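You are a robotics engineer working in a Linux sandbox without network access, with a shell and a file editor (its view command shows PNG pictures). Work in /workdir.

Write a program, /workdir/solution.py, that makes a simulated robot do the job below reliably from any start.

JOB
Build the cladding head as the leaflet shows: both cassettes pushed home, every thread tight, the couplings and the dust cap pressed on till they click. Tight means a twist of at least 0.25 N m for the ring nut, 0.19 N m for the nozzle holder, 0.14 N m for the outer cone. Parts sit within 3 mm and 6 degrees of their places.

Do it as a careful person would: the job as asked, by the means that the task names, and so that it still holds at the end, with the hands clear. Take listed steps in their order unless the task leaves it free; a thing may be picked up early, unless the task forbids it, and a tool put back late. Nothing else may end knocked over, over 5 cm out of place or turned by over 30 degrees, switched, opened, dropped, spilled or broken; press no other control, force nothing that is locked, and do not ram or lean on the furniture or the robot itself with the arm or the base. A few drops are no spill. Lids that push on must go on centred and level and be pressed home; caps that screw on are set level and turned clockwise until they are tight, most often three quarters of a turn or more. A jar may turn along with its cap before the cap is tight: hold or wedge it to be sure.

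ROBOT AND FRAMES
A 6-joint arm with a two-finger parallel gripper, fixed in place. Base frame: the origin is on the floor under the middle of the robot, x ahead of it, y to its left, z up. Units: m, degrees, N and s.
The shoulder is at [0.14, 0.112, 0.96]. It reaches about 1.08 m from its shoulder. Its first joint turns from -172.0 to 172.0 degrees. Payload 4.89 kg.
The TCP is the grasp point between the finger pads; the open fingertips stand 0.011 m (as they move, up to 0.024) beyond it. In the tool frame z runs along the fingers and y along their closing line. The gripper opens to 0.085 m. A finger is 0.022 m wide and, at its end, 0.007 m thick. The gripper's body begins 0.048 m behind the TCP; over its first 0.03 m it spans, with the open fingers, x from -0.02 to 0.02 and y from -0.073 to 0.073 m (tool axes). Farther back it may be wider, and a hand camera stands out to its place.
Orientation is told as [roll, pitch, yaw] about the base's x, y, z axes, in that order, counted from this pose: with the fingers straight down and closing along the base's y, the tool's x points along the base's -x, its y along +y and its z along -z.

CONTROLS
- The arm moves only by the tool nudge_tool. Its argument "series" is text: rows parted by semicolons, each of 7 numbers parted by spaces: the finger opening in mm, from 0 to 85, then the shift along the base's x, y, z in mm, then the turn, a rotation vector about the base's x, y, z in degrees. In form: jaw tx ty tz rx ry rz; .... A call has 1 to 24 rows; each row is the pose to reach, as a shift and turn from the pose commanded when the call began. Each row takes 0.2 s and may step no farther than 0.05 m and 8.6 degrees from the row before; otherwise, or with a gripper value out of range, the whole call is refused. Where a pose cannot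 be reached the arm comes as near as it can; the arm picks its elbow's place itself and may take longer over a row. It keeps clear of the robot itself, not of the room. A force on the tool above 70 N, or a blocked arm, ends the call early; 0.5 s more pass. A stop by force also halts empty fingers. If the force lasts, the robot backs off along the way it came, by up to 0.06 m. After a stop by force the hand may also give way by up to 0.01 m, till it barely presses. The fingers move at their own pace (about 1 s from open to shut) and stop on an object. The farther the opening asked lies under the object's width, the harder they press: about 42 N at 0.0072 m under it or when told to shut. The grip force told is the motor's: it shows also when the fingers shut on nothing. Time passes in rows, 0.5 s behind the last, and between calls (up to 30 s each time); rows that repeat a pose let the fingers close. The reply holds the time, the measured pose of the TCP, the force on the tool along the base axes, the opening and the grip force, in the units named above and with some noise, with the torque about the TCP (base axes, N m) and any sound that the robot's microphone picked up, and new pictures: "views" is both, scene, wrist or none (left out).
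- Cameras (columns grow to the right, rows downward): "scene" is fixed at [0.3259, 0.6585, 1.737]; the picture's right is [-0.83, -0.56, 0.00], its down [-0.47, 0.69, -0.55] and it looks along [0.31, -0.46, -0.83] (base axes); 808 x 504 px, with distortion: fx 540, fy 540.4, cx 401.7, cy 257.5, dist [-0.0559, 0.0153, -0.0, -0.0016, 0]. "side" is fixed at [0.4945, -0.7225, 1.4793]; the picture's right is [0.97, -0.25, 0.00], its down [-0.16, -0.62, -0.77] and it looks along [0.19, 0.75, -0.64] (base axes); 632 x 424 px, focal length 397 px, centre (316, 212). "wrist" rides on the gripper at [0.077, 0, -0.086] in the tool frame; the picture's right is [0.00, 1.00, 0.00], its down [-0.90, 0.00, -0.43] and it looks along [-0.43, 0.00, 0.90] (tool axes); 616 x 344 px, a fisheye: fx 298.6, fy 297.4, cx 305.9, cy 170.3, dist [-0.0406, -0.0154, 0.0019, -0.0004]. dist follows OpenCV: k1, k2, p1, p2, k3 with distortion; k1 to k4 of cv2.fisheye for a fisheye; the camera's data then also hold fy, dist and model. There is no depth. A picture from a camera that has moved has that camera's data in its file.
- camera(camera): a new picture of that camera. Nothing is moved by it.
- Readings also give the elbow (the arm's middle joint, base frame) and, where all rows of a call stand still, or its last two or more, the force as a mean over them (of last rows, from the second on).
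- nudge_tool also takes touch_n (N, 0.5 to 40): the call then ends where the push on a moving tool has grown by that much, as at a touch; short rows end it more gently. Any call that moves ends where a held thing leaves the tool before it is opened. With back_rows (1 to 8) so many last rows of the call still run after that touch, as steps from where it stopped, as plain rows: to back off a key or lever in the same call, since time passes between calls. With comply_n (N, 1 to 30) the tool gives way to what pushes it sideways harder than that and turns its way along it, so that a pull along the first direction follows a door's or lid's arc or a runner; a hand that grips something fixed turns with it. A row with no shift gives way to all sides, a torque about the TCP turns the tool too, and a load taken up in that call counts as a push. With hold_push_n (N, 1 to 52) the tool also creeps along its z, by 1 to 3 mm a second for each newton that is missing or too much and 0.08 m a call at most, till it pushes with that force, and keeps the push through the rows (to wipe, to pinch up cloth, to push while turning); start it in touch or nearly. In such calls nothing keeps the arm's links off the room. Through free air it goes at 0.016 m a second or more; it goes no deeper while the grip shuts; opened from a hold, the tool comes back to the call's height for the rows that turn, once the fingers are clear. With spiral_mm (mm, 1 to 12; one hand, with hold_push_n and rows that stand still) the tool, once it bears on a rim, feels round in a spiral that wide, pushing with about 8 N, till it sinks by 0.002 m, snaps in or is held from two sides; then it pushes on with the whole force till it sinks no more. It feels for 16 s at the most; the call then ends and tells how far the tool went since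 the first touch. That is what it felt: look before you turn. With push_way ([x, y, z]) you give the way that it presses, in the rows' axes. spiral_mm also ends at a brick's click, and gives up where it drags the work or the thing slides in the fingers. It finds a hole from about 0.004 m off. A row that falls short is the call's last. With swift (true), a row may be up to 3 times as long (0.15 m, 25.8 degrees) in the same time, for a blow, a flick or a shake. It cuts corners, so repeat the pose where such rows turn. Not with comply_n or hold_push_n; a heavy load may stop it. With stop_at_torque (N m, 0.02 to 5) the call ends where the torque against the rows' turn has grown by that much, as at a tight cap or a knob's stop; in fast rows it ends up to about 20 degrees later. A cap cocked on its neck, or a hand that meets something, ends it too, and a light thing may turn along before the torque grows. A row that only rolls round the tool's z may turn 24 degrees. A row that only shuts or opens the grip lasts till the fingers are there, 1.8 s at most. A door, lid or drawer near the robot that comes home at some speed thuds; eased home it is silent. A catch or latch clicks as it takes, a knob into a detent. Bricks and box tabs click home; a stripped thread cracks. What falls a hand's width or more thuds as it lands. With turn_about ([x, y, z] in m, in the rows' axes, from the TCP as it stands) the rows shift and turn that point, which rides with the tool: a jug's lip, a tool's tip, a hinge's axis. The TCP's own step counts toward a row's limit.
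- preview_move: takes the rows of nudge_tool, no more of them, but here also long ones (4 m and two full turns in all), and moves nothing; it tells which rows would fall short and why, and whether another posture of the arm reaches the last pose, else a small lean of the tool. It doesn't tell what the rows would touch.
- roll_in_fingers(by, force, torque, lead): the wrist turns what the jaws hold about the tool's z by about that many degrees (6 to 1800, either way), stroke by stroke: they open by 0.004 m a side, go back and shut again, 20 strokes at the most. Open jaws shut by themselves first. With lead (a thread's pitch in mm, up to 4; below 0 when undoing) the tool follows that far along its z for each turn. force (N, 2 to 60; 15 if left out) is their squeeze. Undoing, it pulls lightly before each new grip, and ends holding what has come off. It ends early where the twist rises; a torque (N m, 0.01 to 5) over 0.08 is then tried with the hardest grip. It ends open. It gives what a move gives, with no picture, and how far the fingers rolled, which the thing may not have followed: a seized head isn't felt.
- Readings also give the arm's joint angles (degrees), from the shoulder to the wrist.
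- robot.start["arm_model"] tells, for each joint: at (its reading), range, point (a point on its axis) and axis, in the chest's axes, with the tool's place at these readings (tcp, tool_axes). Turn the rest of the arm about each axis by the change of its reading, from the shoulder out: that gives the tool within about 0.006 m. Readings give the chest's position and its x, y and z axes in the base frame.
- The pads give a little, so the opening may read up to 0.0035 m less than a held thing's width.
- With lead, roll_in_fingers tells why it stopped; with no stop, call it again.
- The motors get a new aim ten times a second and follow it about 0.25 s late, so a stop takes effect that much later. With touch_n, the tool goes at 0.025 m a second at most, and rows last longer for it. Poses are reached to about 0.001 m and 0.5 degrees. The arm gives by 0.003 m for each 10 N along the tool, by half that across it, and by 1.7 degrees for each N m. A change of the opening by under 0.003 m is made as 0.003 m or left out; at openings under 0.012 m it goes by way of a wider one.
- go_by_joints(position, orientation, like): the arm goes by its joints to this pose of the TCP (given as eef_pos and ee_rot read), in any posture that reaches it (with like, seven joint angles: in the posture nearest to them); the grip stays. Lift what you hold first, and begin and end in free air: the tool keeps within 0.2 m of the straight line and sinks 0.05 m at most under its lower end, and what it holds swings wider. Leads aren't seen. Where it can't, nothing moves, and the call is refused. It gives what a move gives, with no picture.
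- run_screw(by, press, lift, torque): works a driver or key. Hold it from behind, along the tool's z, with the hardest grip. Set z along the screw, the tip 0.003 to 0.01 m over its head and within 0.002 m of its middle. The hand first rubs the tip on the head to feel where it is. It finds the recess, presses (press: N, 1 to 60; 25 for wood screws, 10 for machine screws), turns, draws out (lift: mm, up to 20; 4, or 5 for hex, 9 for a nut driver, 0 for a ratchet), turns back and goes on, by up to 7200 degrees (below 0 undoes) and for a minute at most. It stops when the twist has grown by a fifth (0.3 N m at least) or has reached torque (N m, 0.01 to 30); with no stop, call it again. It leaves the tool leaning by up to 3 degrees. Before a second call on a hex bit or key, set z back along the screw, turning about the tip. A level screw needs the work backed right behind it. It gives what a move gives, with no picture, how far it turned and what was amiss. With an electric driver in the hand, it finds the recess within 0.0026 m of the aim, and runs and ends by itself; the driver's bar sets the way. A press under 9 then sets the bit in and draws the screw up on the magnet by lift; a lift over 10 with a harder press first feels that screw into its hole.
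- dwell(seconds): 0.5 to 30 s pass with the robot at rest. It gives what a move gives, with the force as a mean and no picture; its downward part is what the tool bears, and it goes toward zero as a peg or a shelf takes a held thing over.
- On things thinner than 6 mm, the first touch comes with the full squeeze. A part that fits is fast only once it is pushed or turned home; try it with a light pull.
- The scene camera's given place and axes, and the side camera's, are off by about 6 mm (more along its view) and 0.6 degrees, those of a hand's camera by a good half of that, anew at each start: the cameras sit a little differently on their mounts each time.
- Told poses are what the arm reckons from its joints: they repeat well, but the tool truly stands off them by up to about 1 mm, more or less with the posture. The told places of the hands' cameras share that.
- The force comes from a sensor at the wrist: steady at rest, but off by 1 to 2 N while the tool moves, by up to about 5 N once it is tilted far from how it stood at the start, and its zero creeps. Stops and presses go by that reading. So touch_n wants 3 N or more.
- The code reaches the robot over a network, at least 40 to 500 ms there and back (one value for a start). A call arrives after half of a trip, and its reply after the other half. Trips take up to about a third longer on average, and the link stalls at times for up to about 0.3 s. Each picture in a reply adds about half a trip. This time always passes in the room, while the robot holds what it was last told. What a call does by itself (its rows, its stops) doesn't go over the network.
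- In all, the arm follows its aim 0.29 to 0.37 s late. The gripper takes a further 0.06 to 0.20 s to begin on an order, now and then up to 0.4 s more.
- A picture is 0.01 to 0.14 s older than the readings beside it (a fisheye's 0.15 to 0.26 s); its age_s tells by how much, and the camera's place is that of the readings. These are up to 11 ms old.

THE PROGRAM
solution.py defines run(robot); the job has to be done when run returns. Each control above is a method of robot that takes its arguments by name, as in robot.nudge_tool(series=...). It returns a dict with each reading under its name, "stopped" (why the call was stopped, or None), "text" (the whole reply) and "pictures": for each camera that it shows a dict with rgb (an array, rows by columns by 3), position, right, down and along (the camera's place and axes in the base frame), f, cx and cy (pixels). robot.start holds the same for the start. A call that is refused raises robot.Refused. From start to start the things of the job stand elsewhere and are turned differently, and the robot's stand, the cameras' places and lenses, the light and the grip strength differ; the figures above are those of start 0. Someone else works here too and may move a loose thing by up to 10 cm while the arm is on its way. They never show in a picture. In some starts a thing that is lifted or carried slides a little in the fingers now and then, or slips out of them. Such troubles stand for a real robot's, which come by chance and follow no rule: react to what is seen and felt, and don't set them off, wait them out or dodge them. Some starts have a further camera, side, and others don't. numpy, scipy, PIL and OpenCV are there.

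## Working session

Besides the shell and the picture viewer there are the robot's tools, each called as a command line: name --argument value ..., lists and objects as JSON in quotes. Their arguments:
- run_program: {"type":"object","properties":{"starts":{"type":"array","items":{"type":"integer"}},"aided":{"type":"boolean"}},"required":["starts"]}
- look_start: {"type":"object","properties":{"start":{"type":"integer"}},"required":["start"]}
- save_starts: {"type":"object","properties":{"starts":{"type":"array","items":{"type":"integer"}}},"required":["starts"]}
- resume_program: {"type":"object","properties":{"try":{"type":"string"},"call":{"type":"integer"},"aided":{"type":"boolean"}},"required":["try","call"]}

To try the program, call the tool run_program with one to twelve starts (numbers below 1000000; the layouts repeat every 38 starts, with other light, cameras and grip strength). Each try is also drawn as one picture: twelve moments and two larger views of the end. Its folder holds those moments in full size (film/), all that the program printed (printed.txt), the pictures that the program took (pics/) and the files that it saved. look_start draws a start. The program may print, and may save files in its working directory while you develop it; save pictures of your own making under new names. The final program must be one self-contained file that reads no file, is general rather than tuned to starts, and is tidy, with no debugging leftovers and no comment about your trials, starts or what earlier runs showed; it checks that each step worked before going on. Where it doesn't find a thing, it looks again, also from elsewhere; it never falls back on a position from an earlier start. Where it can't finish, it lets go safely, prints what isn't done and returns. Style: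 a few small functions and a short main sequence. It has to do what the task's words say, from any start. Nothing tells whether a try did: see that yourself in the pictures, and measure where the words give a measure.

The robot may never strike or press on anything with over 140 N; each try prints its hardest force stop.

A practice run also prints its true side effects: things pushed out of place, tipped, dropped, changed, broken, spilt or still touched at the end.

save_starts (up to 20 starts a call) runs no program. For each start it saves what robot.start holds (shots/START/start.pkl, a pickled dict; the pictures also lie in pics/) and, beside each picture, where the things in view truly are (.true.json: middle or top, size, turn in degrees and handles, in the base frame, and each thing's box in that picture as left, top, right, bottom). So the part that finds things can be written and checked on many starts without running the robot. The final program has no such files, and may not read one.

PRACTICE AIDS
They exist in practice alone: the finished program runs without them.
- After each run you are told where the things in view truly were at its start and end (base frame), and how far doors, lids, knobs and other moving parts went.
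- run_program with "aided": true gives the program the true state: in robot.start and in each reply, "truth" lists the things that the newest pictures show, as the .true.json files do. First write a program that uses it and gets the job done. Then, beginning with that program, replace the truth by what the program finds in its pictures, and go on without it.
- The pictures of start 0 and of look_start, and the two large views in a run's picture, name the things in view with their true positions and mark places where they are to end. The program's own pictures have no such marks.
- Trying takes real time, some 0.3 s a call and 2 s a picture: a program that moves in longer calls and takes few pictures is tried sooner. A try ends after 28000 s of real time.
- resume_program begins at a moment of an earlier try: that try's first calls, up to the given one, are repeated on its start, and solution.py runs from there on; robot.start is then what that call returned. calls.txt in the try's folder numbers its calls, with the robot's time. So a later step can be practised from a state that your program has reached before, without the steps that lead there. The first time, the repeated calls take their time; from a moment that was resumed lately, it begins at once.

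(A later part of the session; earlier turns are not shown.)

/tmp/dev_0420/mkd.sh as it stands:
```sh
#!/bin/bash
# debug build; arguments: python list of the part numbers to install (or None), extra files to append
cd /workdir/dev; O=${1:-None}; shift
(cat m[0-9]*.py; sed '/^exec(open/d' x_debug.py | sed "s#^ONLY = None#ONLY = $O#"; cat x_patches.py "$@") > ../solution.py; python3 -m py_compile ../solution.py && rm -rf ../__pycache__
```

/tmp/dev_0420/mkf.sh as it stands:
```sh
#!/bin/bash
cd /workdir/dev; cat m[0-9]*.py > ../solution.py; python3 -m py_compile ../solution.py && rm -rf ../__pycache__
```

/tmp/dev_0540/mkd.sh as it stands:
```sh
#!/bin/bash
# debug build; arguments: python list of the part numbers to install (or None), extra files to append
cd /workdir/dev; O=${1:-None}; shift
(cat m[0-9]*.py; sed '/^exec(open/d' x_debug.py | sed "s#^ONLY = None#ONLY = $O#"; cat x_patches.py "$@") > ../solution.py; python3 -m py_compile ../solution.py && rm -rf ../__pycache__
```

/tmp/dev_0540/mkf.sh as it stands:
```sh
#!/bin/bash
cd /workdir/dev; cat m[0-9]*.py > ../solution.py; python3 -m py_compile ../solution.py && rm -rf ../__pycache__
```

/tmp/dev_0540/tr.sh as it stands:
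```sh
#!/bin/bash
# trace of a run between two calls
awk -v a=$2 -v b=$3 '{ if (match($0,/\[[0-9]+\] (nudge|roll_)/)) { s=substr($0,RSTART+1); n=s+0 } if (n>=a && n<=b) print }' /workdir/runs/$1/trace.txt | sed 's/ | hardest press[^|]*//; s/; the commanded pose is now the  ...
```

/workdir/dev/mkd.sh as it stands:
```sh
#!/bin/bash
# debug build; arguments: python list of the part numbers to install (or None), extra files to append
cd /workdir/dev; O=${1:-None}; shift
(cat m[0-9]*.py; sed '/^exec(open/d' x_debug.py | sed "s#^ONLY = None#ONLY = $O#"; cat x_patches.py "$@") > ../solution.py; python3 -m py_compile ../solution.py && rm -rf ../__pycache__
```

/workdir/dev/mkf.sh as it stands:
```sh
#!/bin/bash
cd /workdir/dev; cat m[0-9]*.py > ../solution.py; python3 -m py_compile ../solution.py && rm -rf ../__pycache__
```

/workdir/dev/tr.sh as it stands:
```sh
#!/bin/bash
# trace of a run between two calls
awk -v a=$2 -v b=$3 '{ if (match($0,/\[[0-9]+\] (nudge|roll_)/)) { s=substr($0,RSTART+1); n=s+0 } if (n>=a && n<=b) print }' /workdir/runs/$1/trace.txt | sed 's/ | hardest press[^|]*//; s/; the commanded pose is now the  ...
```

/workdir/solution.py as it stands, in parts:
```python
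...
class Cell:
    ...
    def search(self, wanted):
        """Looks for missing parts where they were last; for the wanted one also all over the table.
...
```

run_program --starts '[45,46,47,50,52,53]'

```text
start 45: the program ran to its end; ended at 1371 s after 383 calls; force stops 0; side effects: none; picture: runs/034_start45/film.png
truly, at the start (base frame, m): lens cassette middle [0.621, 0.451, 0.747], turned -120.0 degrees; window cassette middle [0.565, 0.16, 0.747], turned -42.0 degrees; insulator ring middle [0.481, 0.306, 0.745], turned 46.0 degrees; cooling jacket middle [0.832, 0.326, 0.751], turned -155.0 degrees; spacer ring middle [0.594, 0.604, 0.745], turned -178.0 degrees; jet carrier middle [0.796, 0.537, 0.755], turned 101.0 degrees; gas diffuser middle [0.676, 0.581, 0.745], turned 120.0 degrees; inner cone middle [0.688, 0.077, 0.758], turned -123.0 degrees; powder jet middle [0.805, -0.131, 0.764], turned 160.0 degrees; powder jet middle [0.6, -0.297, 0.764], turned -62.0 degrees; powder jet middle [0.786, 0.005, 0.764], turned -86.0 degrees; powder jet middle [0.81, -0.058, 0.764], turned 128.0 degrees; blue coupling middle [0.615, -0.176, 0.748], turned 19.0 degrees; red coupling middle [0.728, -0.333, 0.748], turned -79.0 degrees; green coupling middle [0.538, -0.007, 0.748], turned 95.0 degrees; ring nut middle [0.57, 0.314, 0.747], turned 1.0 degrees
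truly, at the end (base frame, m): lens cassette middle [0.701, 0.2, 0.765], turned -90.0 degrees; window cassette middle [0.701, 0.2, 0.789], turned -89.0 degrees; insulator ring middle [0.725, 0.2, 0.811], turned 31.0 degrees; cooling jacket middle [0.725, 0.2, 0.827], turned -96.0 degrees; spacer ring middle [0.725, 0.2, 0.843], turned 137.0 degrees; jet carrier middle [0.725, 0.2, 0.863], turned 90.0 degrees; gas diffuser middle [0.725, 0.2, 0.877], turned 90.0 degrees; inner cone middle [0.725, 0.2, 0.936], turned 157.0 degrees; powder jet middle [0.69, 0.165, 0.883], turned -141.0 degrees; powder jet middle [0.69, 0.235, 0.883], turned -62.0 degrees; powder jet middle [0.76, 0.235, 0.883], turned -26.0 degrees; powder jet middle [0.76, 0.165, 0.883], turned 98.0 degrees; blue coupling middle [0.705, 0.262, 0.813], turned 95.0 degrees; red coupling middle [0.745, 0.262, 0.813], turned 102.0 degrees; green coupling middle [0.725, 0.138, 0.813], turned -46.0 degrees; ring nut middle [0.725, 0.2, 0.889], turned -32.0 degrees
  trouble at 21: the lens cassette was missed
  trouble at 185: the jet carrier did not come along
The cladding head is built.
calls 383 clock 1370 real 834 cpu 89

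start 46: the program ran to its end; ended at 1282 s after 367 calls; force stops 0; side effects: none; picture: runs/034_start46/film.png
truly, at the start (base frame, m): lens cassette middle [0.48, 0.386, 0.747], turned 149.0 degrees; window cassette middle [0.532, -0.036, 0.747], turned 83.0 degrees; insulator ring middle [0.465, 0.567, 0.745], turned -163.0 degrees; cooling jacket middle [0.631, 0.451, 0.751], turned -53.0 degrees; spacer ring middle [0.634, 0.712, 0.745], turned 102.0 degrees; jet carrier middle [0.646, 0.61, 0.755], turned 86.0 degrees; gas diffuser middle [0.588, 0.332, 0.745], turned 1.0 degrees; inner cone middle [0.748, -0.17, 0.758], turned 67.0 degrees; powder jet middle [0.814, 0.079, 0.764], turned -4.0 degrees; powder jet middle [0.571, 0.09, 0.764], turned 52.0 degrees; powder jet middle [0.515, -0.172, 0.764], turned -87.0 degrees; powder jet middle [0.699, -0.221, 0.764], turned -85.0 degrees; blue coupling middle [0.697, 0.119, 0.748], turned 178.0 degrees; red coupling middle [0.769, 0.129, 0.748], turned 58.0 degrees; green coupling middle [0.468, -0.107, 0.748], turned -79.0 degrees; ring nut middle [0.521, 0.276, 0.747], turned 4.0 degrees
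truly, at the end (base frame, m): lens cassette middle [0.652, 0.3, 0.765], turned -90.0 degrees; window cassette middle [0.652, 0.3, 0.789], turned -90.0 degrees; insulator ring middle [0.675, 0.3, 0.811], turned 168.0 degrees; cooling jacket middle [0.675, 0.3, 0.827], turned -68.0 degrees; spacer ring middle [0.675, 0.3, 0.843], turned -169.0 degrees; jet carrier middle [0.675, 0.3, 0.863], turned 90.0 degrees; gas diffuser middle [0.675, 0.3, 0.877], turned -134.0 degrees; inner cone middle [0.675, 0.3, 0.936], turned 107.0 degrees; powder jet middle [0.71, 0.265, 0.883], turned -50.0 degrees; powder jet middle [0.71, 0.335, 0.883], turned 97.0 degrees; powder jet middle [0.64, 0.335, 0.883], turned -102.0 degrees; powder jet middle [0.64, 0.265, 0.883], turned -12.0 degrees; blue coupling middle [0.655, 0.362, 0.812], turned -164.0 degrees; red coupling middle [0.695, 0.362, 0.813], turned -22.0 degrees; green coupling middle [0.675, 0.238, 0.813], turned -30.0 degrees; ring nut middle [0.675, 0.3, 0.889], turned -18.0 degrees
The cladding head is built.
calls 367 clock 1282 real 808 cpu 71

start 47: the program ran to its end; ended at 1289 s after 355 calls; force stops 0; side effects: none; picture: runs/034_start47/film.png
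truly, at the start (base frame, m): lens cassette middle [0.539, 0.3, 0.747], turned -178.0 degrees; window cassette middle [0.505, 0.177, 0.747], turned -83.0 degrees; insulator ring middle [0.493, 0.427, 0.745], turned -34.0 degrees; cooling jacket middle [0.722, 0.399, 0.751], turned 103.0 degrees; spacer ring middle [0.528, 0.648, 0.745], turned 57.0 degrees; jet carrier middle [0.691, 0.568, 0.755], turned -73.0 degrees; gas diffuser middle [0.765, 0.118, 0.745], turned -123.0 degrees; inner cone middle [0.806, -0.091, 0.758], turned -78.0 degrees; powder jet middle [0.477, -0.013, 0.764], turned 112.0 degrees; powder jet middle [0.798, 0.06, 0.764], turned 105.0 degrees; powder jet middle [0.598, -0.201, 0.764], turned -89.0 degrees; powder jet middle [0.734, 0.022, 0.764], turned 124.0 degrees; blue coupling middle [0.594, 0.213, 0.748], turned -41.0 degrees; red coupling middle [0.468, -0.156, 0.748], turned 45.0 degrees; green coupling middle [0.627, -0.003, 0.748], turned -19.0 degrees; ring nut middle [0.794, 0.292, 0.747], turned -51.0 degrees
truly, at the end (base frame, m): lens cassette middle [0.652, 0.2, 0.765], turned -90.0 degrees; window cassette middle [0.652, 0.2, 0.789], turned -90.0 degrees; insulator ring middle [0.675, 0.2, 0.811], turned -64.0 degrees; cooling jacket middle [0.675, 0.2, 0.827], turned 132.0 degrees; spacer ring middle [0.675, 0.2, 0.843], turned 12.0 degrees; jet carrier middle [0.675, 0.2, 0.863], turned -90.0 degrees; gas diffuser middle [0.675, 0.2, 0.877], turned -124.0 degrees; inner cone middle [0.675, 0.2, 0.936], turned -54.0 degrees; powder jet middle [0.71, 0.235, 0.883], turned 171.0 degrees; powder jet middle [0.641, 0.235, 0.883], turned 60.0 degrees; powder jet middle [0.711, 0.165, 0.883], turned -105.0 degrees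; powder jet middle [0.64, 0.165, 0.883], turned -176.0 degrees; blue coupling middle [0.655, 0.262, 0.813], turned 99.0 degrees; red coupling middle [0.695, 0.262, 0.813], turned 76.0 degrees; green coupling middle [0.676, 0.138, 0.813], turned -31.0 degrees; ring nut middle [0.675, 0.2, 0.889], turned -72.0 degrees
The cladding head is built.
calls 355 clock 1289 real 771 cpu 68

start 50: the program ran to its end; ended at 1374 s after 380 calls; force stops 0; side effects: none; picture: runs/034_start50/film.png
truly, at the start (base frame, m): lens cassette middle [0.486, 0.568, 0.747], turned -134.0 degrees; window cassette middle [0.59, 0.171, 0.747], turned -90.0 degrees; insulator ring middle [0.577, 0.458, 0.745], turned -117.0 degrees; cooling jacket middle [0.773, 0.437, 0.751], turned 113.0 degrees; spacer ring middle [0.688, 0.441, 0.745], turned -63.0 degrees; jet carrier middle [0.716, 0.588, 0.755], turned -18.0 degrees; gas diffuser middle [0.656, 0.698, 0.745], turned -156.0 degrees; inner cone middle [0.568, -0.037, 0.758], turned 130.0 degrees; powder jet middle [0.785, 0.322, 0.764], turned 68.0 degrees; powder jet middle [0.557, 0.232, 0.764], turned 138.0 degrees; powder jet middle [0.864, -0.035, 0.764], turned 29.0 degrees; powder jet middle [0.526, -0.031, 0.764], turned 131.0 degrees; blue coupling middle [0.805, 0.192, 0.748], turned -122.0 degrees; red coupling middle [0.828, 0.099, 0.748], turned 95.0 degrees; green coupling middle [0.776, 0.123, 0.748], turned 38.0 degrees; ring nut middle [0.437, 0.151, 0.747], turned 161.0 degrees
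truly, at the end (base frame, m): lens cassette middle [0.652, 0.3, 0.765], turned -90.0 degrees; window cassette middle [0.652, 0.3, 0.789], turned -90.0 degrees; insulator ring middle [0.675, 0.3, 0.811], turned 127.0 degrees; cooling jacket middle [0.675, 0.3, 0.827], turned 174.0 degrees; spacer ring middle [0.675, 0.3, 0.843], turned -109.0 degrees; jet carrier middle [0.675, 0.3, 0.863], turned -90.0 degrees; gas diffuser middle [0.675, 0.3, 0.877], turned 174.0 degrees; inner cone middle [0.675, 0.3, 0.936], turned 155.0 degrees; powder jet middle [0.71, 0.265, 0.883], turned 8.0 degrees; powder jet middle [0.71, 0.335, 0.883], turned -177.0 degrees; powder jet middle [0.64, 0.265, 0.883], turned 90.0 degrees; powder jet middle [0.64, 0.335, 0.883], turned 100.0 degrees; blue coupling middle [0.655, 0.362, 0.813], turned 91.0 degrees; red coupling middle [0.695, 0.362, 0.813], turned 75.0 degrees; green coupling middle [0.675, 0.238, 0.813], turned -32.0 degrees; ring nut middle [0.675, 0.3, 0.889], turned 154.0 degrees
  trouble at 41: the lens cassette did not come along
  trouble at 168: the insulator ring slipped out
The cladding head is built.
calls 380 clock 1374 real 815 cpu 79

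start 52: the program ran to its end; ended at 1305 s after 355 calls; force stops 0; side effects: none; picture: runs/034_start52/film.png
truly, at the start (base frame, m): lens cassette middle [0.643, 0.219, 0.747], turned -165.0 degrees; window cassette middle [0.597, 0.354, 0.747], turned -159.0 degrees; insulator ring middle [0.933, 0.441, 0.745], turned -168.0 degrees; cooling jacket middle [0.894, 0.295, 0.751], turned -152.0 degrees; spacer ring middle [0.748, 0.388, 0.745], turned 9.0 degrees; jet carrier middle [0.795, 0.579, 0.755], turned 60.0 degrees; gas diffuser middle [0.679, 0.386, 0.745], turned 4.0 degrees; inner cone middle [0.761, -0.212, 0.758], turned -29.0 degrees; powder jet middle [0.54, 0.158, 0.764], turned -50.0 degrees; powder jet middle [0.625, -0.082, 0.764], turned -15.0 degrees; powder jet middle [0.726, -0.108, 0.764], turned 25.0 degrees; powder jet middle [0.837, -0.002, 0.769], turned 35.0 degrees; blue coupling middle [0.657, -0.028, 0.748], turned 126.0 degrees; red coupling middle [0.772, 0.085, 0.748], turned 140.0 degrees; green coupling middle [0.823, -0.204, 0.748], turned 0.0 degrees; ring nut middle [0.636, 0.6, 0.747], turned 156.0 degrees
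truly, at the end (base frame, m): lens cassette middle [0.752, 0.25, 0.765], turned -90.0 degrees; window cassette middle [0.752, 0.25, 0.789], turned -90.0 degrees; insulator ring middle [0.775, 0.25, 0.811], turned -3.0 degrees; cooling jacket middle [0.775, 0.25, 0.827], turned -122.0 degrees; spacer ring middle [0.775, 0.25, 0.843], turned -50.0 degrees; jet carrier middle [0.775, 0.25, 0.863], turned 0.0 degrees; gas diffuser middle [0.775, 0.25, 0.877], turned 4.0 degrees; inner cone middle [0.775, 0.25, 0.936], turned 12.0 degrees; powder jet middle [0.81, 0.285, 0.883], turned -6.0 degrees; powder jet middle [0.74, 0.215, 0.883], turned 44.0 degrees; powder jet middle [0.81, 0.215, 0.883], turned -4.0 degrees; powder jet middle [0.74, 0.285, 0.883], turned 7.0 degrees; blue coupling middle [0.755, 0.312, 0.813], turned -161.0 degrees; red coupling middle [0.795, 0.312, 0.813], turned 110.0 degrees; green coupling middle [0.775, 0.188, 0.813], turned -60.0 degrees; ring nut middle [0.775, 0.25, 0.889], turned 112.0 degrees
The cladding head is built.
calls 355 clock 1305 real 780 cpu 68

start 53: the program ran to its end; ended at 1351 s after 370 calls; force stops 0; side effects: none; picture: runs/034_start53/film.png
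truly, at the start (base frame, m): lens cassette middle [0.569, 0.517, 0.747], turned -86.0 degrees; window cassette middle [0.534, -0.117, 0.747], turned -170.0 degrees; insulator ring middle [0.47, 0.163, 0.745], turned -68.0 degrees; cooling jacket middle [0.645, 0.402, 0.751], turned 11.0 degrees; spacer ring middle [0.654, 0.724, 0.745], turned -95.0 degrees; jet carrier middle [0.777, 0.636, 0.755], turned -77.0 degrees; gas diffuser middle [0.786, 0.291, 0.745], turned 86.0 degrees; inner cone middle [0.466, -0.147, 0.747], turned -135.0 degrees; powder jet middle [0.832, 0.188, 0.764], turned -34.0 degrees; powder jet middle [0.79, 0.073, 0.764], turned -47.0 degrees; powder jet middle [0.915, 0.032, 0.764], turned -10.0 degrees; powder jet middle [0.763, 0.109, 0.764], turned 153.0 degrees; blue coupling middle [0.799, -0.15, 0.748], turned -70.0 degrees; red coupling middle [0.526, 0.048, 0.748], turned 110.0 degrees; green coupling middle [0.478, 0.026, 0.748], turned -61.0 degrees; ring nut middle [0.519, 0.269, 0.747], turned -172.0 degrees
truly, at the end (base frame, m): lens cassette middle [0.652, 0.25, 0.765], turned -90.0 degrees; window cassette middle [0.652, 0.25, 0.789], turned -90.0 degrees; insulator ring middle [0.675, 0.25, 0.811], turned -53.0 degrees; cooling jacket middle [0.675, 0.25, 0.827], turned -4.0 degrees; spacer ring middle [0.675, 0.25, 0.843], turned 10.0 degrees; jet carrier middle [0.675, 0.25, 0.863], turned -90.0 degrees; gas diffuser middle [0.676, 0.25, 0.877], turned 130.0 degrees; inner cone middle [0.675, 0.25, 0.936], turned 14.0 degrees; powder jet middle [0.71, 0.284, 0.883], turned 10.0 degrees; powder jet middle [0.71, 0.215, 0.883], turned -93.0 degrees; powder jet middle [0.64, 0.285, 0.883], turned -86.0 degrees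; powder jet middle [0.64, 0.216, 0.883], turned -167.0 degrees; blue coupling middle [0.655, 0.312, 0.813], turned 91.0 degrees; red coupling middle [0.695, 0.312, 0.813], turned -35.0 degrees; green coupling middle [0.675, 0.188, 0.813], turned -27.0 degrees; ring nut middle [0.675, 0.25, 0.889], turned -163.0 degrees
  trouble at 197: the ring nut slipped out
The cladding head is built.
calls 370 clock 1351 real 820 cpu 73
```

```bash
cd /workdir; for r in runs/034_*; do echo $r $(grep -c "leant on" $r/trace.txt) $(grep -o "heard: [a-z]*" $r/trace.txt | sort | uniq -c | tr '\n' ' '); done; grep "roll_" runs/034_start53/trace.txt | cut -c1-260; dev/tr.sh 034_start45 15 26 200
```

```text
runs/034_start45 0 4 heard: snap
runs/034_start46 0 4 heard: snap
runs/034_start47 0 4 heard: snap
runs/034_start50 0 4 heard: snap 1 heard: thud
runs/034_start52 0 4 heard: snap
runs/034_start53 0 4 heard: snap
      ![211] roll_ by=720 force=15 torque=0.3625 lead=1.5 p [674.8 250.1 914. ] gap 63.2/- g 0 F [-0.6  0.   0.4] fingers rolled: 720.0 | strokes: 6
      ![213] roll_ by=720 force=15 torque=0.3625 lead=1.5 p [675.3 250.5 910.6] gap 62.1/- g 0 F [ 0.2 -0.2 -0.2] fingers rolled: 720.0 | strokes: 6
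      ![215] roll_ by=720 force=15 torque=0.3625 lead=1.5 p [674.1 249.9 906.6] gap 63.2/- g 0 F [ 0.  -0.6  0.1] fingers rolled: 720.0 | strokes: 6
      ![217] roll_ by=720 force=15 torque=0.3625 lead=1.5 p [675.2 250.3 906.5] gap 63.2/- g 0 F [-0.4 -0.1  0.3] fingers rolled: 8.0 | strokes: 2 | stopped: the twist at the wrist rose to the torque asked for
      ![219] roll_ by=720 force=15 torque=0.3625 lead=1.5 p [675.2 250.1 907.3] gap 63.2/- g 0 F [-0.1 -0.2  0.1] fingers rolled: 0.0 | strokes: 2 | stopped: the twist at the wrist rose to the torque asked for
      ![232] roll_ by=720 force=15 torque=0.27549999999999997 lead=1.5 p [674.4 250.2 927. ] gap 51.5/- g 0 F [0.2 0.1 0.3] fingers rolled: 720.0 | strokes: 6
      ![234] roll_ by=720 force=15 torque=0.27549999999999997 lead=1.5 p [674.3 250.3 926.2] gap 51.2/- g 0 F [0.5 0.4 0.2] fingers rolled: 341.0 | strokes: 5 | stopped: the twist at the wrist rose to the torque asked for
      ![236] roll_ by=720 force=15 torque=0.27549999999999997 lead=1.5 p [675.8 250.4 925.4] gap 51.2/- g 0 F [-0.1 -0.4  0. ] fingers rolled: 0.0 | strokes: 2 | stopped: the twist at the wrist rose to the torque asked for
      ![285] roll_ by=720 force=15 torque=0.203 lead=1.5 p [675.  249.9 945.4] gap 45.1/- g 0 F [0.6 0.2 0.6] fingers rolled: 720.0 | strokes: 6
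      ![287] roll_ by=720 force=15 torque=0.203 lead=1.5 p [674.9 250.  944.4] gap 45.1/- g 0 F [ 0.2 -0.2  0.5] fingers rolled: 341.0 | strokes: 5 | stopped: the twist at the wrist rose to the torque asked for
      ![289] roll_ by=720 force=15 torque=0.203 lead=1.5 p [674.9 250.2 944.5] gap 45.1/- g 0 F [ 0.6 -0.5  0.2] fingers rolled: 0.0 | strokes: 2 | stopped: the twist at the wrist rose to the torque asked for
[15]  p [587.8 469.  870.2] gap 28.1/27.8 g 0 F [-0.2 -1.5  1.4] 
[16]  p [587.8 468.9 818.2] gap 28.1/27.8 g 0 F [-0.5 -0.3  1.8] 
confirm lens cassette [0.07 0.35 0.  ] [-0.  -0.  -0.2] match 0.83 like 0.73
[17]  p [588.3 471.6 787.8] gap 28.1/27.8 g 0 F [-0.1 -0.6  0.5] 
[18] touch_n=6 p [589.  469.8 766.8] gap 28.1/27.8 g 0 F [-0.3  0.   1.8] 
[19]  p [588.9 469.8 766.8] gap 0.0/0.00 g 29 F [-0.4  0.1  1.7] 
[20]  p [589.  469.8 766.8] gap 28.1/27.8 g 0 F [-0.2  0.   1.8] 
[21]  p [589.2 470.3 817.8] gap 28.1/27.8 g 0 F [-0.7 -0.8  0.7] 
LOST lens cassette grip
TROUBLE Trouble('the lens cassette was missed')
[22]  p [577.2 478.1 925.5] gap 84.8/85.0 g 0 F [-0.3 -0.2  0.7] 
[23]  p [581.  418.5 924.6] gap 84.8/85.0 g 0 F [ 0.8 -0.2  0.7] 
[24]  p [637.9 401.5 924.4] gap 84.8/85.0 g 0 F [-0.2 -0.6  1.3] 
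STOCK of 3 views rack (725 -130 750.0 t0 h0)
SEARCHED lens cassette (672 438 747.5 t0 h-27)
SEARCHED insulator ring (481 306 745.0 t0 h0)
PLAN 1.1s lens cassette seat 0.81 0.81 10d 10d w 14 open 28 from (672 438 747.5 t0 h-27)
[25]  p [638.2 455.4 818.2] gap 27.5/27.8 g 0 F [ 0.  -0.4  1.9] 
confirm lens cassette [-0.07  0.16  0.  ] [-0.   -0.    0.02] match 0.76 like 0.72
[26]  p [637.7 454.5 787.1] gap 27.5/27.8 g 0 F [-0.2 -0.5  1.5] 
```

```bash
cd /workdir; dev/mkf.sh; python3 - <<'E'
import ast,re,collections
src=open('solution.py').read(); t=ast.parse(src)
words=collections.Counter(re.findall(r'[A-Za-z_]\w*',src))
defs=set()
for n in ast.walk(t):
    if isinstance(n,(ast.FunctionDef,ast.ClassDef)): defs.add(n.name)
    if isinstance(n,ast.Name) and isinstance(n.ctx,ast.Store): defs.add(n.id)
    if isinstance(n,ast.Attribute) and isinstance(n.ctx,ast.Store): defs.add(n.attr)
    if isinstance(n,ast.alias): defs.add((n.asname or n.name))
print('once:',[d for d in defs if words[d]<2])
for f in ast.walk(t):
    if isinstance(f,ast.FunctionDef):
        loads={n.id for n in ast.walk(f) if isinstance(n,ast.Name) and isinstance(n.ctx,ast.Load)}
        st={n.id for n in ast.walk(f) if isinstance(n,ast.Name) and isinstance(n.ctx,ast.Store)}|{a.arg for a in f.args.args}
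        u=st-loads-{'_','self'}
        if u: print('unused in',f.name,u)
L=sorted(((f.end_lineno-f.lineno+1,f.name) for f in ast.walk(t) if isinstance(f,ast.FunctionDef)),reverse=True)
print(L[:8],len(L))
print([l for l in src.splitlines() if re.search(r'\bopen\(|pickle|truth|print\(',l)])
E
md5sum solution.py; wc -l solution.py; cp solution.py /tmp/final_0830.py; rm -rf /tmp/dev_0830; cp -r dev /tmp/dev_0830
```

```text
once: ['run']
[(28, 'edge_terms'), (27, 'likeness'), (22, 'press_till_click'), (22, 'joints_for'), (21, 'follow'), (20, 'holds_on'), (19, 'leaflet_steps'), (19, 'grip')] 195
['        print("The cladding head is built.")', '        print(f"Stopped: {trouble}. Not done: {\', \'.join(part.kind.name for part in cell.parts if not part.fitted)}.")']
d1e09d5e037125eec714fb3560df526f  solution.py
1896 solution.py
```

run_program --starts '[54,56,60,61,62,66]'

```text
start 54: the program ran to its end; ended at 1472 s after 432 calls; force stops 0; side effects: none; picture: runs/035_start54/film.png
truly, at the start (base frame, m): lens cassette middle [0.711, 0.406, 0.747], turned 116.0 degrees; window cassette middle [0.652, -0.029, 0.747], turned 102.0 degrees; insulator ring middle [0.651, 0.315, 0.745], turned 105.0 degrees; cooling jacket middle [0.927, 0.343, 0.751], turned -17.0 degrees; spacer ring middle [0.648, 0.774, 0.745], turned -156.0 degrees; jet carrier middle [0.841, 0.651, 0.755], turned 80.0 degrees; gas diffuser middle [0.866, 0.151, 0.745], turned -133.0 degrees; inner cone middle [0.629, 0.103, 0.758], turned -24.0 degrees; powder jet middle [0.66, 0.212, 0.764], turned 101.0 degrees; powder jet middle [0.746, 0.169, 0.764], turned 88.0 degrees; powder jet middle [0.667, 0.108, 0.764], turned -87.0 degrees; powder jet middle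 [0.909, 0.063, 0.764], turned 41.0 degrees; blue coupling middle [0.624, -0.136, 0.748], turned -93.0 degrees; red coupling middle [0.962, -0.002, 0.748], turned -13.0 degrees; green coupling middle [0.72, 0.27, 0.748], turned 41.0 degrees; ring nut middle [0.77, 0.527, 0.747], turned -19.0 degrees
truly, at the end (base frame, m): lens cassette middle [0.802, 0.3, 0.765], turned -90.0 degrees; window cassette middle [0.801, 0.3, 0.789], turned -90.0 degrees; insulator ring middle [0.825, 0.3, 0.811], turned 30.0 degrees; cooling jacket middle [0.825, 0.3, 0.827], turned 86.0 degrees; spacer ring middle [0.825, 0.3, 0.843], turned 165.0 degrees; jet carrier middle [0.825, 0.3, 0.863], turned 90.0 degrees; gas diffuser middle [0.825, 0.3, 0.877], turned -103.0 degrees; inner cone middle [0.825, 0.3, 0.936], turned -14.0 degrees; powder jet middle [0.86, 0.334, 0.883], turned 146.0 degrees; powder jet middle [0.79, 0.335, 0.883], turned 41.0 degrees; powder jet middle [0.791, 0.265, 0.883], turned -56.0 degrees; powder jet middle [0.86, 0.265, 0.883], turned 35.0 degrees; blue coupling middle [0.805, 0.362, 0.813], turned 111.0 degrees; red coupling middle [0.845, 0.362, 0.813], turned 150.0 degrees; green coupling middle [0.825, 0.238, 0.813], turned -57.0 degrees; ring nut middle [0.825, 0.3, 0.889], turned -56.0 degrees
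The cladding head is built.

start 56: the program ran to its end; ended at 1843 s after 537 calls; force stops 0; side effects: none; picture: runs/035_start56/film.png
truly, at the start (base frame, m): lens cassette middle [0.647, 0.403, 0.747], turned -42.0 degrees; window cassette middle [0.888, 0.278, 0.747], turned 6.0 degrees; insulator ring middle [0.583, 0.649, 0.745], turned 18.0 degrees; cooling jacket middle [0.844, 0.449, 0.751], turned 164.0 degrees; spacer ring middle [0.73, 0.504, 0.745], turned -61.0 degrees; jet carrier middle [0.899, 0.662, 0.755], turned -34.0 degrees; gas diffuser middle [0.809, 0.531, 0.745], turned 39.0 degrees; inner cone middle [0.703, -0.086, 0.758], turned 12.0 degrees; powder jet middle [0.87, -0.111, 0.764], turned -80.0 degrees; powder jet middle [0.648, -0.055, 0.764], turned 3.0 degrees; powder jet middle [0.945, -0.035, 0.764], turned -128.0 degrees; powder jet middle [0.901, -0.179, 0.764], turned -66.0 degrees; blue coupling middle [0.654, 0.297, 0.748], turned -26.0 degrees; red coupling middle [0.681, -0.021, 0.748], turned -43.0 degrees; green coupling middle [0.634, 0.117, 0.748], turned -44.0 degrees; ring nut middle [0.771, 0.433, 0.747], turned 171.0 degrees
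truly, at the end (base frame, m): lens cassette middle [0.752, 0.3, 0.765], turned -90.0 degrees; window cassette middle [0.751, 0.3, 0.789], turned -90.0 degrees; insulator ring middle [0.775, 0.3, 0.811], turned 3.0 degrees; cooling jacket middle [0.775, 0.3, 0.827], turned -17.0 degrees; spacer ring middle [0.775, 0.3, 0.843], turned -76.0 degrees; jet carrier middle [0.775, 0.3, 0.863], turned 0.0 degrees; gas diffuser middle [0.776, 0.3, 0.877], turned 1.0 degrees; inner cone middle [0.775, 0.3, 0.936], turned 87.0 degrees; powder jet middle [0.74, 0.335, 0.883], turned -111.0 degrees; powder jet middle [0.81, 0.266, 0.883], turned -26.0 degrees; powder jet middle [0.81, 0.335, 0.883], turned 21.0 degrees; powder jet middle [0.74, 0.265, 0.883], turned -7.0 degrees; blue coupling middle [0.755, 0.362, 0.813], turned 73.0 degrees; red coupling middle [0.795, 0.362, 0.813], turned 45.0 degrees; green coupling middle [0.775, 0.238, 0.812], turned 154.0 degrees; ring nut middle [0.775, 0.3, 0.889], turned 80.0 degrees
The cladding head is built.

start 60: the program ran to its end; ended at 1365 s after 366 calls; force stops 0; side effects: none; picture: runs/035_start60/film.png
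truly, at the start (base frame, m): lens cassette middle [0.655, 0.456, 0.747], turned 102.0 degrees; window cassette middle [0.642, 0.119, 0.747], turned -83.0 degrees; insulator ring middle [0.601, 0.649, 0.745], turned -126.0 degrees; cooling jacket middle [0.811, 0.488, 0.751], turned -140.0 degrees; spacer ring middle [0.701, 0.631, 0.745], turned -171.0 degrees; jet carrier middle [0.757, 0.76, 0.755], turned 104.0 degrees; gas diffuser middle [0.751, 0.396, 0.745], turned -23.0 degrees; inner cone middle [0.569, -0.09, 0.758], turned -31.0 degrees; powder jet middle [0.64, -0.059, 0.764], turned 11.0 degrees; powder jet middle [0.734, -0.104, 0.747], turned 101.0 degrees; powder jet middle [0.964, 0.255, 0.764], turned 145.0 degrees; powder jet middle [0.936, 0.128, 0.764], turned -4.0 degrees; blue coupling middle [0.938, 0.199, 0.748], turned -44.0 degrees; red coupling middle [0.663, 0.046, 0.748], turned 175.0 degrees; green coupling middle [1.017, -0.091, 0.748], turned 44.0 degrees; ring nut middle [0.951, 0.331, 0.747], turned 15.0 degrees
truly, at the end (base frame, m): lens cassette middle [0.802, 0.3, 0.765], turned -90.0 degrees; window cassette middle [0.802, 0.3, 0.789], turned -90.0 degrees; insulator ring middle [0.825, 0.301, 0.811], turned -156.0 degrees; cooling jacket middle [0.824, 0.3, 0.827], turned 26.0 degrees; spacer ring middle [0.825, 0.3, 0.843], turned 174.0 degrees; jet carrier middle [0.825, 0.301, 0.863], turned 90.0 degrees; gas diffuser middle [0.825, 0.3, 0.877], turned 7.0 degrees; powder jet middle [0.86, 0.266, 0.883], turned -17.0 degrees; powder jet middle [0.79, 0.266, 0.883], turned -34.0 degrees; powder jet middle [0.859, 0.335, 0.883], turned -35.0 degrees; powder jet middle [0.789, 0.335, 0.883], turned -50.0 degrees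; blue coupling middle [0.805, 0.363, 0.813], turned -154.0 degrees; red coupling middle [0.845, 0.363, 0.813], turned 176.0 degrees; green coupling middle [0.825, 0.238, 0.813], turned -52.0 degrees; ring nut middle [0.825, 0.3, 0.889], turned 173.0 degrees; nozzle holder middle [0.825, 0.3, 0.912], turned -124.0 degrees
The cladding head is built.

start 61: the program ran to its end; ended at 1438 s after 372 calls; force stops 0; side effects: none; picture: runs/035_start61/film.png
truly, at the start (base frame, m): lens cassette middle [0.788, 0.449, 0.747], turned 100.0 degrees; window cassette middle [0.881, 0.288, 0.747], turned -9.0 degrees; insulator ring middle [0.565, 0.649, 0.745], turned 105.0 degrees; cooling jacket middle [0.879, 0.411, 0.751], turned 179.0 degrees; spacer ring middle [0.641, 0.662, 0.745], turned -10.0 degrees; jet carrier middle [0.655, 0.543, 0.755], turned -88.0 degrees; gas diffuser middle [0.849, 0.162, 0.745], turned 147.0 degrees; inner cone middle [0.821, 0.108, 0.758], turned 0.0 degrees; powder jet middle [0.586, 0.308, 0.764], turned -167.0 degrees; powder jet middle [0.877, -0.055, 0.764], turned -23.0 degrees; powder jet middle [0.876, 0.079, 0.764], turned 89.0 degrees; powder jet middle [0.65, 0.004, 0.764], turned -8.0 degrees; blue coupling middle [0.573, -0.006, 0.748], turned 16.0 degrees; red coupling middle [0.644, -0.05, 0.748], turned -153.0 degrees; green coupling middle [0.652, 0.216, 0.748], turned -107.0 degrees; ring nut middle [0.695, 0.378, 0.747], turned -95.0 degrees
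truly, at the end (base frame, m): lens cassette middle [0.752, 0.3, 0.765], turned -90.0 degrees; window cassette middle [0.752, 0.3, 0.789], turned -90.0 degrees; insulator ring middle [0.775, 0.3, 0.811], turned 90.0 degrees; cooling jacket middle [0.775, 0.3, 0.827], turned 134.0 degrees; spacer ring middle [0.775, 0.3, 0.843], turned -39.0 degrees; jet carrier middle [0.775, 0.3, 0.863], turned -90.0 degrees; gas diffuser middle [0.775, 0.3, 0.877], turned 162.0 degrees; inner cone middle [0.775, 0.3, 0.936], turned 15.0 degrees; powder jet middle [0.74, 0.335, 0.883], turned 132.0 degrees; powder jet middle [0.81, 0.335, 0.883], turned 36.0 degrees; powder jet middle [0.74, 0.265, 0.883], turned 135.0 degrees; powder jet middle [0.81, 0.266, 0.883], turned -38.0 degrees; blue coupling middle [0.755, 0.362, 0.813], turned 98.0 degrees; red coupling middle [0.795, 0.362, 0.813], turned 138.0 degrees; green coupling middle [0.775, 0.238, 0.813], turned -58.0 degrees; ring nut middle [0.775, 0.3, 0.889], turned -103.0 degrees
The cladding head is built.

start 62: the program ran to its end; ended at 1589 s after 431 calls; force stops 0; side effects: none; picture: runs/035_start62/film.png
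truly, at the start (base frame, m): lens cassette middle [0.621, 0.053, 0.747], turned 88.0 degrees; window cassette middle [0.606, -0.049, 0.747], turned 106.0 degrees; insulator ring middle [0.68, 0.271, 0.745], turned -98.0 degrees; cooling jacket middle [0.868, 0.014, 0.751], turned -159.0 degrees; spacer ring middle [0.741, 0.419, 0.745], turned 70.0 degrees; jet carrier middle [0.889, 0.44, 0.755], turned -180.0 degrees; gas diffuser middle [0.593, 0.132, 0.745], turned -125.0 degrees; inner cone middle [0.535, -0.337, 0.758], turned 57.0 degrees; powder jet middle [0.612, -0.129, 0.764], turned 58.0 degrees; powder jet middle [0.915, -0.141, 0.764], turned 160.0 degrees; powder jet middle [0.698, -0.149, 0.747], turned -91.0 degrees; powder jet middle [0.594, -0.188, 0.764], turned -41.0 degrees; blue coupling middle [0.63, -0.286, 0.748], turned 130.0 degrees; red coupling middle [0.645, -0.222, 0.748], turned -1.0 degrees; green coupling middle [0.549, -0.27, 0.748], turned -73.0 degrees; ring nut middle [0.778, 0.185, 0.747], turned 41.0 degrees
truly, at the end (base frame, m): lens cassette middle [0.751, 0.05, 0.765], turned -90.0 degrees; window cassette middle [0.752, 0.05, 0.789], turned -90.0 degrees; insulator ring middle [0.775, 0.05, 0.811], turned -142.0 degrees; cooling jacket middle [0.775, 0.05, 0.827], turned -174.0 degrees; spacer ring middle [0.775, 0.05, 0.843], turned 55.0 degrees; jet carrier middle [0.775, 0.05, 0.863], turned -180.0 degrees; gas diffuser middle [0.775, 0.051, 0.877], turned -126.0 degrees; powder jet middle [0.81, 0.015, 0.883], turned 38.0 degrees; powder jet middle [0.74, 0.085, 0.883], turned 128.0 degrees; powder jet middle [0.741, 0.015, 0.883], turned -146.0 degrees; powder jet middle [0.81, 0.085, 0.883], turned 34.0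 degrees; blue coupling middle [0.755, 0.112, 0.813], turned -168.0 degrees; red coupling middle [0.795, 0.112, 0.813], turned 69.0 degrees; green coupling middle [0.775, -0.012, 0.812], turned -76.0 degrees; ring nut middle [0.775, 0.05, 0.889], turned 90.0 degrees; nozzle holder middle [0.775, 0.05, 0.912], turned 15.0 degrees
The cladding head is built.

start 66: the program ran to its end; ended at 1880 s after 525 calls; force stops 1, the hardest at 70 N; side effects: none; picture: runs/035_start66/film.png
truly, at the start (base frame, m): lens cassette middle [0.9, 0.349, 0.747], turned 131.0 degrees; window cassette middle [0.653, 0.292, 0.747], turned -113.0 degrees; insulator ring middle [0.797, 0.677, 0.745], turned 7.0 degrees; cooling jacket middle [0.66, 0.455, 0.751], turned 20.0 degrees; spacer ring middle [0.744, 0.386, 0.745], turned 35.0 degrees; jet carrier middle [0.944, 0.55, 0.755], turned 11.0 degrees; gas diffuser middle [0.778, 0.563, 0.745], turned 112.0 degrees; inner cone middle [0.822, 0.052, 0.747], turned -57.0 degrees; powder jet middle [0.603, -0.02, 0.764], turned -17.0 degrees; powder jet middle [0.769, 0.066, 0.764], turned 73.0 degrees; powder jet middle [0.93, 0.047, 0.764], turned 56.0 degrees; powder jet middle [0.622, -0.063, 0.764], turned 11.0 degrees; blue coupling middle [0.612, -0.197, 0.748], turned 69.0 degrees; red coupling middle [0.855, -0.284, 0.748], turned -175.0 degrees; green coupling middle [0.925, -0.026, 0.748], turned 29.0 degrees; ring nut middle [0.714, 0.541, 0.747], turned -95.0 degrees
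truly, at the end (base frame, m): lens cassette middle [0.802, 0.2, 0.765], turned -90.0 degrees; window cassette middle [0.801, 0.201, 0.789], turned -90.0 degrees; insulator ring middle [0.824, 0.2, 0.811], turned 53.0 degrees; cooling jacket middle [0.825, 0.201, 0.827], turned -25.0 degrees; spacer ring middle [0.825, 0.2, 0.843], turned 19.0 degrees; jet carrier middle [0.825, 0.201, 0.863], turned 0.0 degrees; gas diffuser middle [0.824, 0.2, 0.877], turned -158.0 degrees; inner cone middle [0.825, 0.2, 0.936], turned -25.0 degrees; powder jet middle [0.86, 0.235, 0.883], turned 43.0 degrees; powder jet middle [0.79, 0.235, 0.883], turned 13.0 degrees; powder jet middle [0.86, 0.166, 0.883], turned 85.0 degrees; powder jet middle [0.79, 0.166, 0.883], turned 12.0 degrees; blue coupling middle [0.805, 0.262, 0.813], turned 101.0 degrees; red coupling middle [0.845, 0.262, 0.813], turned 94.0 degrees; green coupling middle [0.825, 0.139, 0.813], turned -74.0 degrees; ring nut middle [0.825, 0.2, 0.889], turned -149.0 degrees
The cladding head is built.
```

```bash
cd /workdir; ls runs/035_start66 runs/035_start66/pics | head -20; head -c 700 runs/035_start66/calls.txt; echo; grep -n -i "force\b\|blocked\|leant\|70 N" runs/035_start66/calls.txt | grep -v roll_in | cut -c1-300 | head; cat runs/035_start66/printed.txt
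```

```text
runs/035_start66:
calls.txt
film
film.png
pics
printed.txt
solution.py

runs/035_start66/pics:
000_scene.json
000_scene.png
000_side.json
000_side.png
000_wrist.json
000_wrist.png
001_wrist.json
001_wrist.png
002_wrist.json
002_wrist.png
004_wrist.json
1 3.0 s nudge_tool
2 6.4 s nudge_tool
3 9.8 s nudge_tool
4 13.2 s nudge_tool
5 16.6 s nudge_tool
6 19.5 s nudge_tool
7 25.3 s nudge_tool
8 31.0 s nudge_tool
9 34.8 s nudge_tool
10 38.5 s nudge_tool
11 42.2 s nudge_tool
12 46.0 s nudge_tool
13 82.3 s nudge_tool
14 84.2 s nudge_tool
15 86.4 s nudge_tool
16 88.2 s nudge_tool
17 89.6 s nudge_tool
18 91.0 s nudge_tool
19 96.7 s nudge_tool
20 98.7 s nudge_tool
21 102.4 s nudge_tool
22 103.8 s nudge_tool
23 106.2 s nudge_tool
24 116.8 s nudge_tool
25 118.0 s nudge_tool
26 120.1 s nudge_tool
27 122.3 s nudge_tool
28 124.1 s nudge_tool
29 125.5 s nudge_tool
30 127.0 s nudge_tool
31 132.7 s nudge_tool
32 134.9 s nudge_tool
33 136.8 s nudge_tool
34 140
The cladding head is built.
```

```bash
cd /workdir; dev/mkd.sh None
```

```text
(no output)
```

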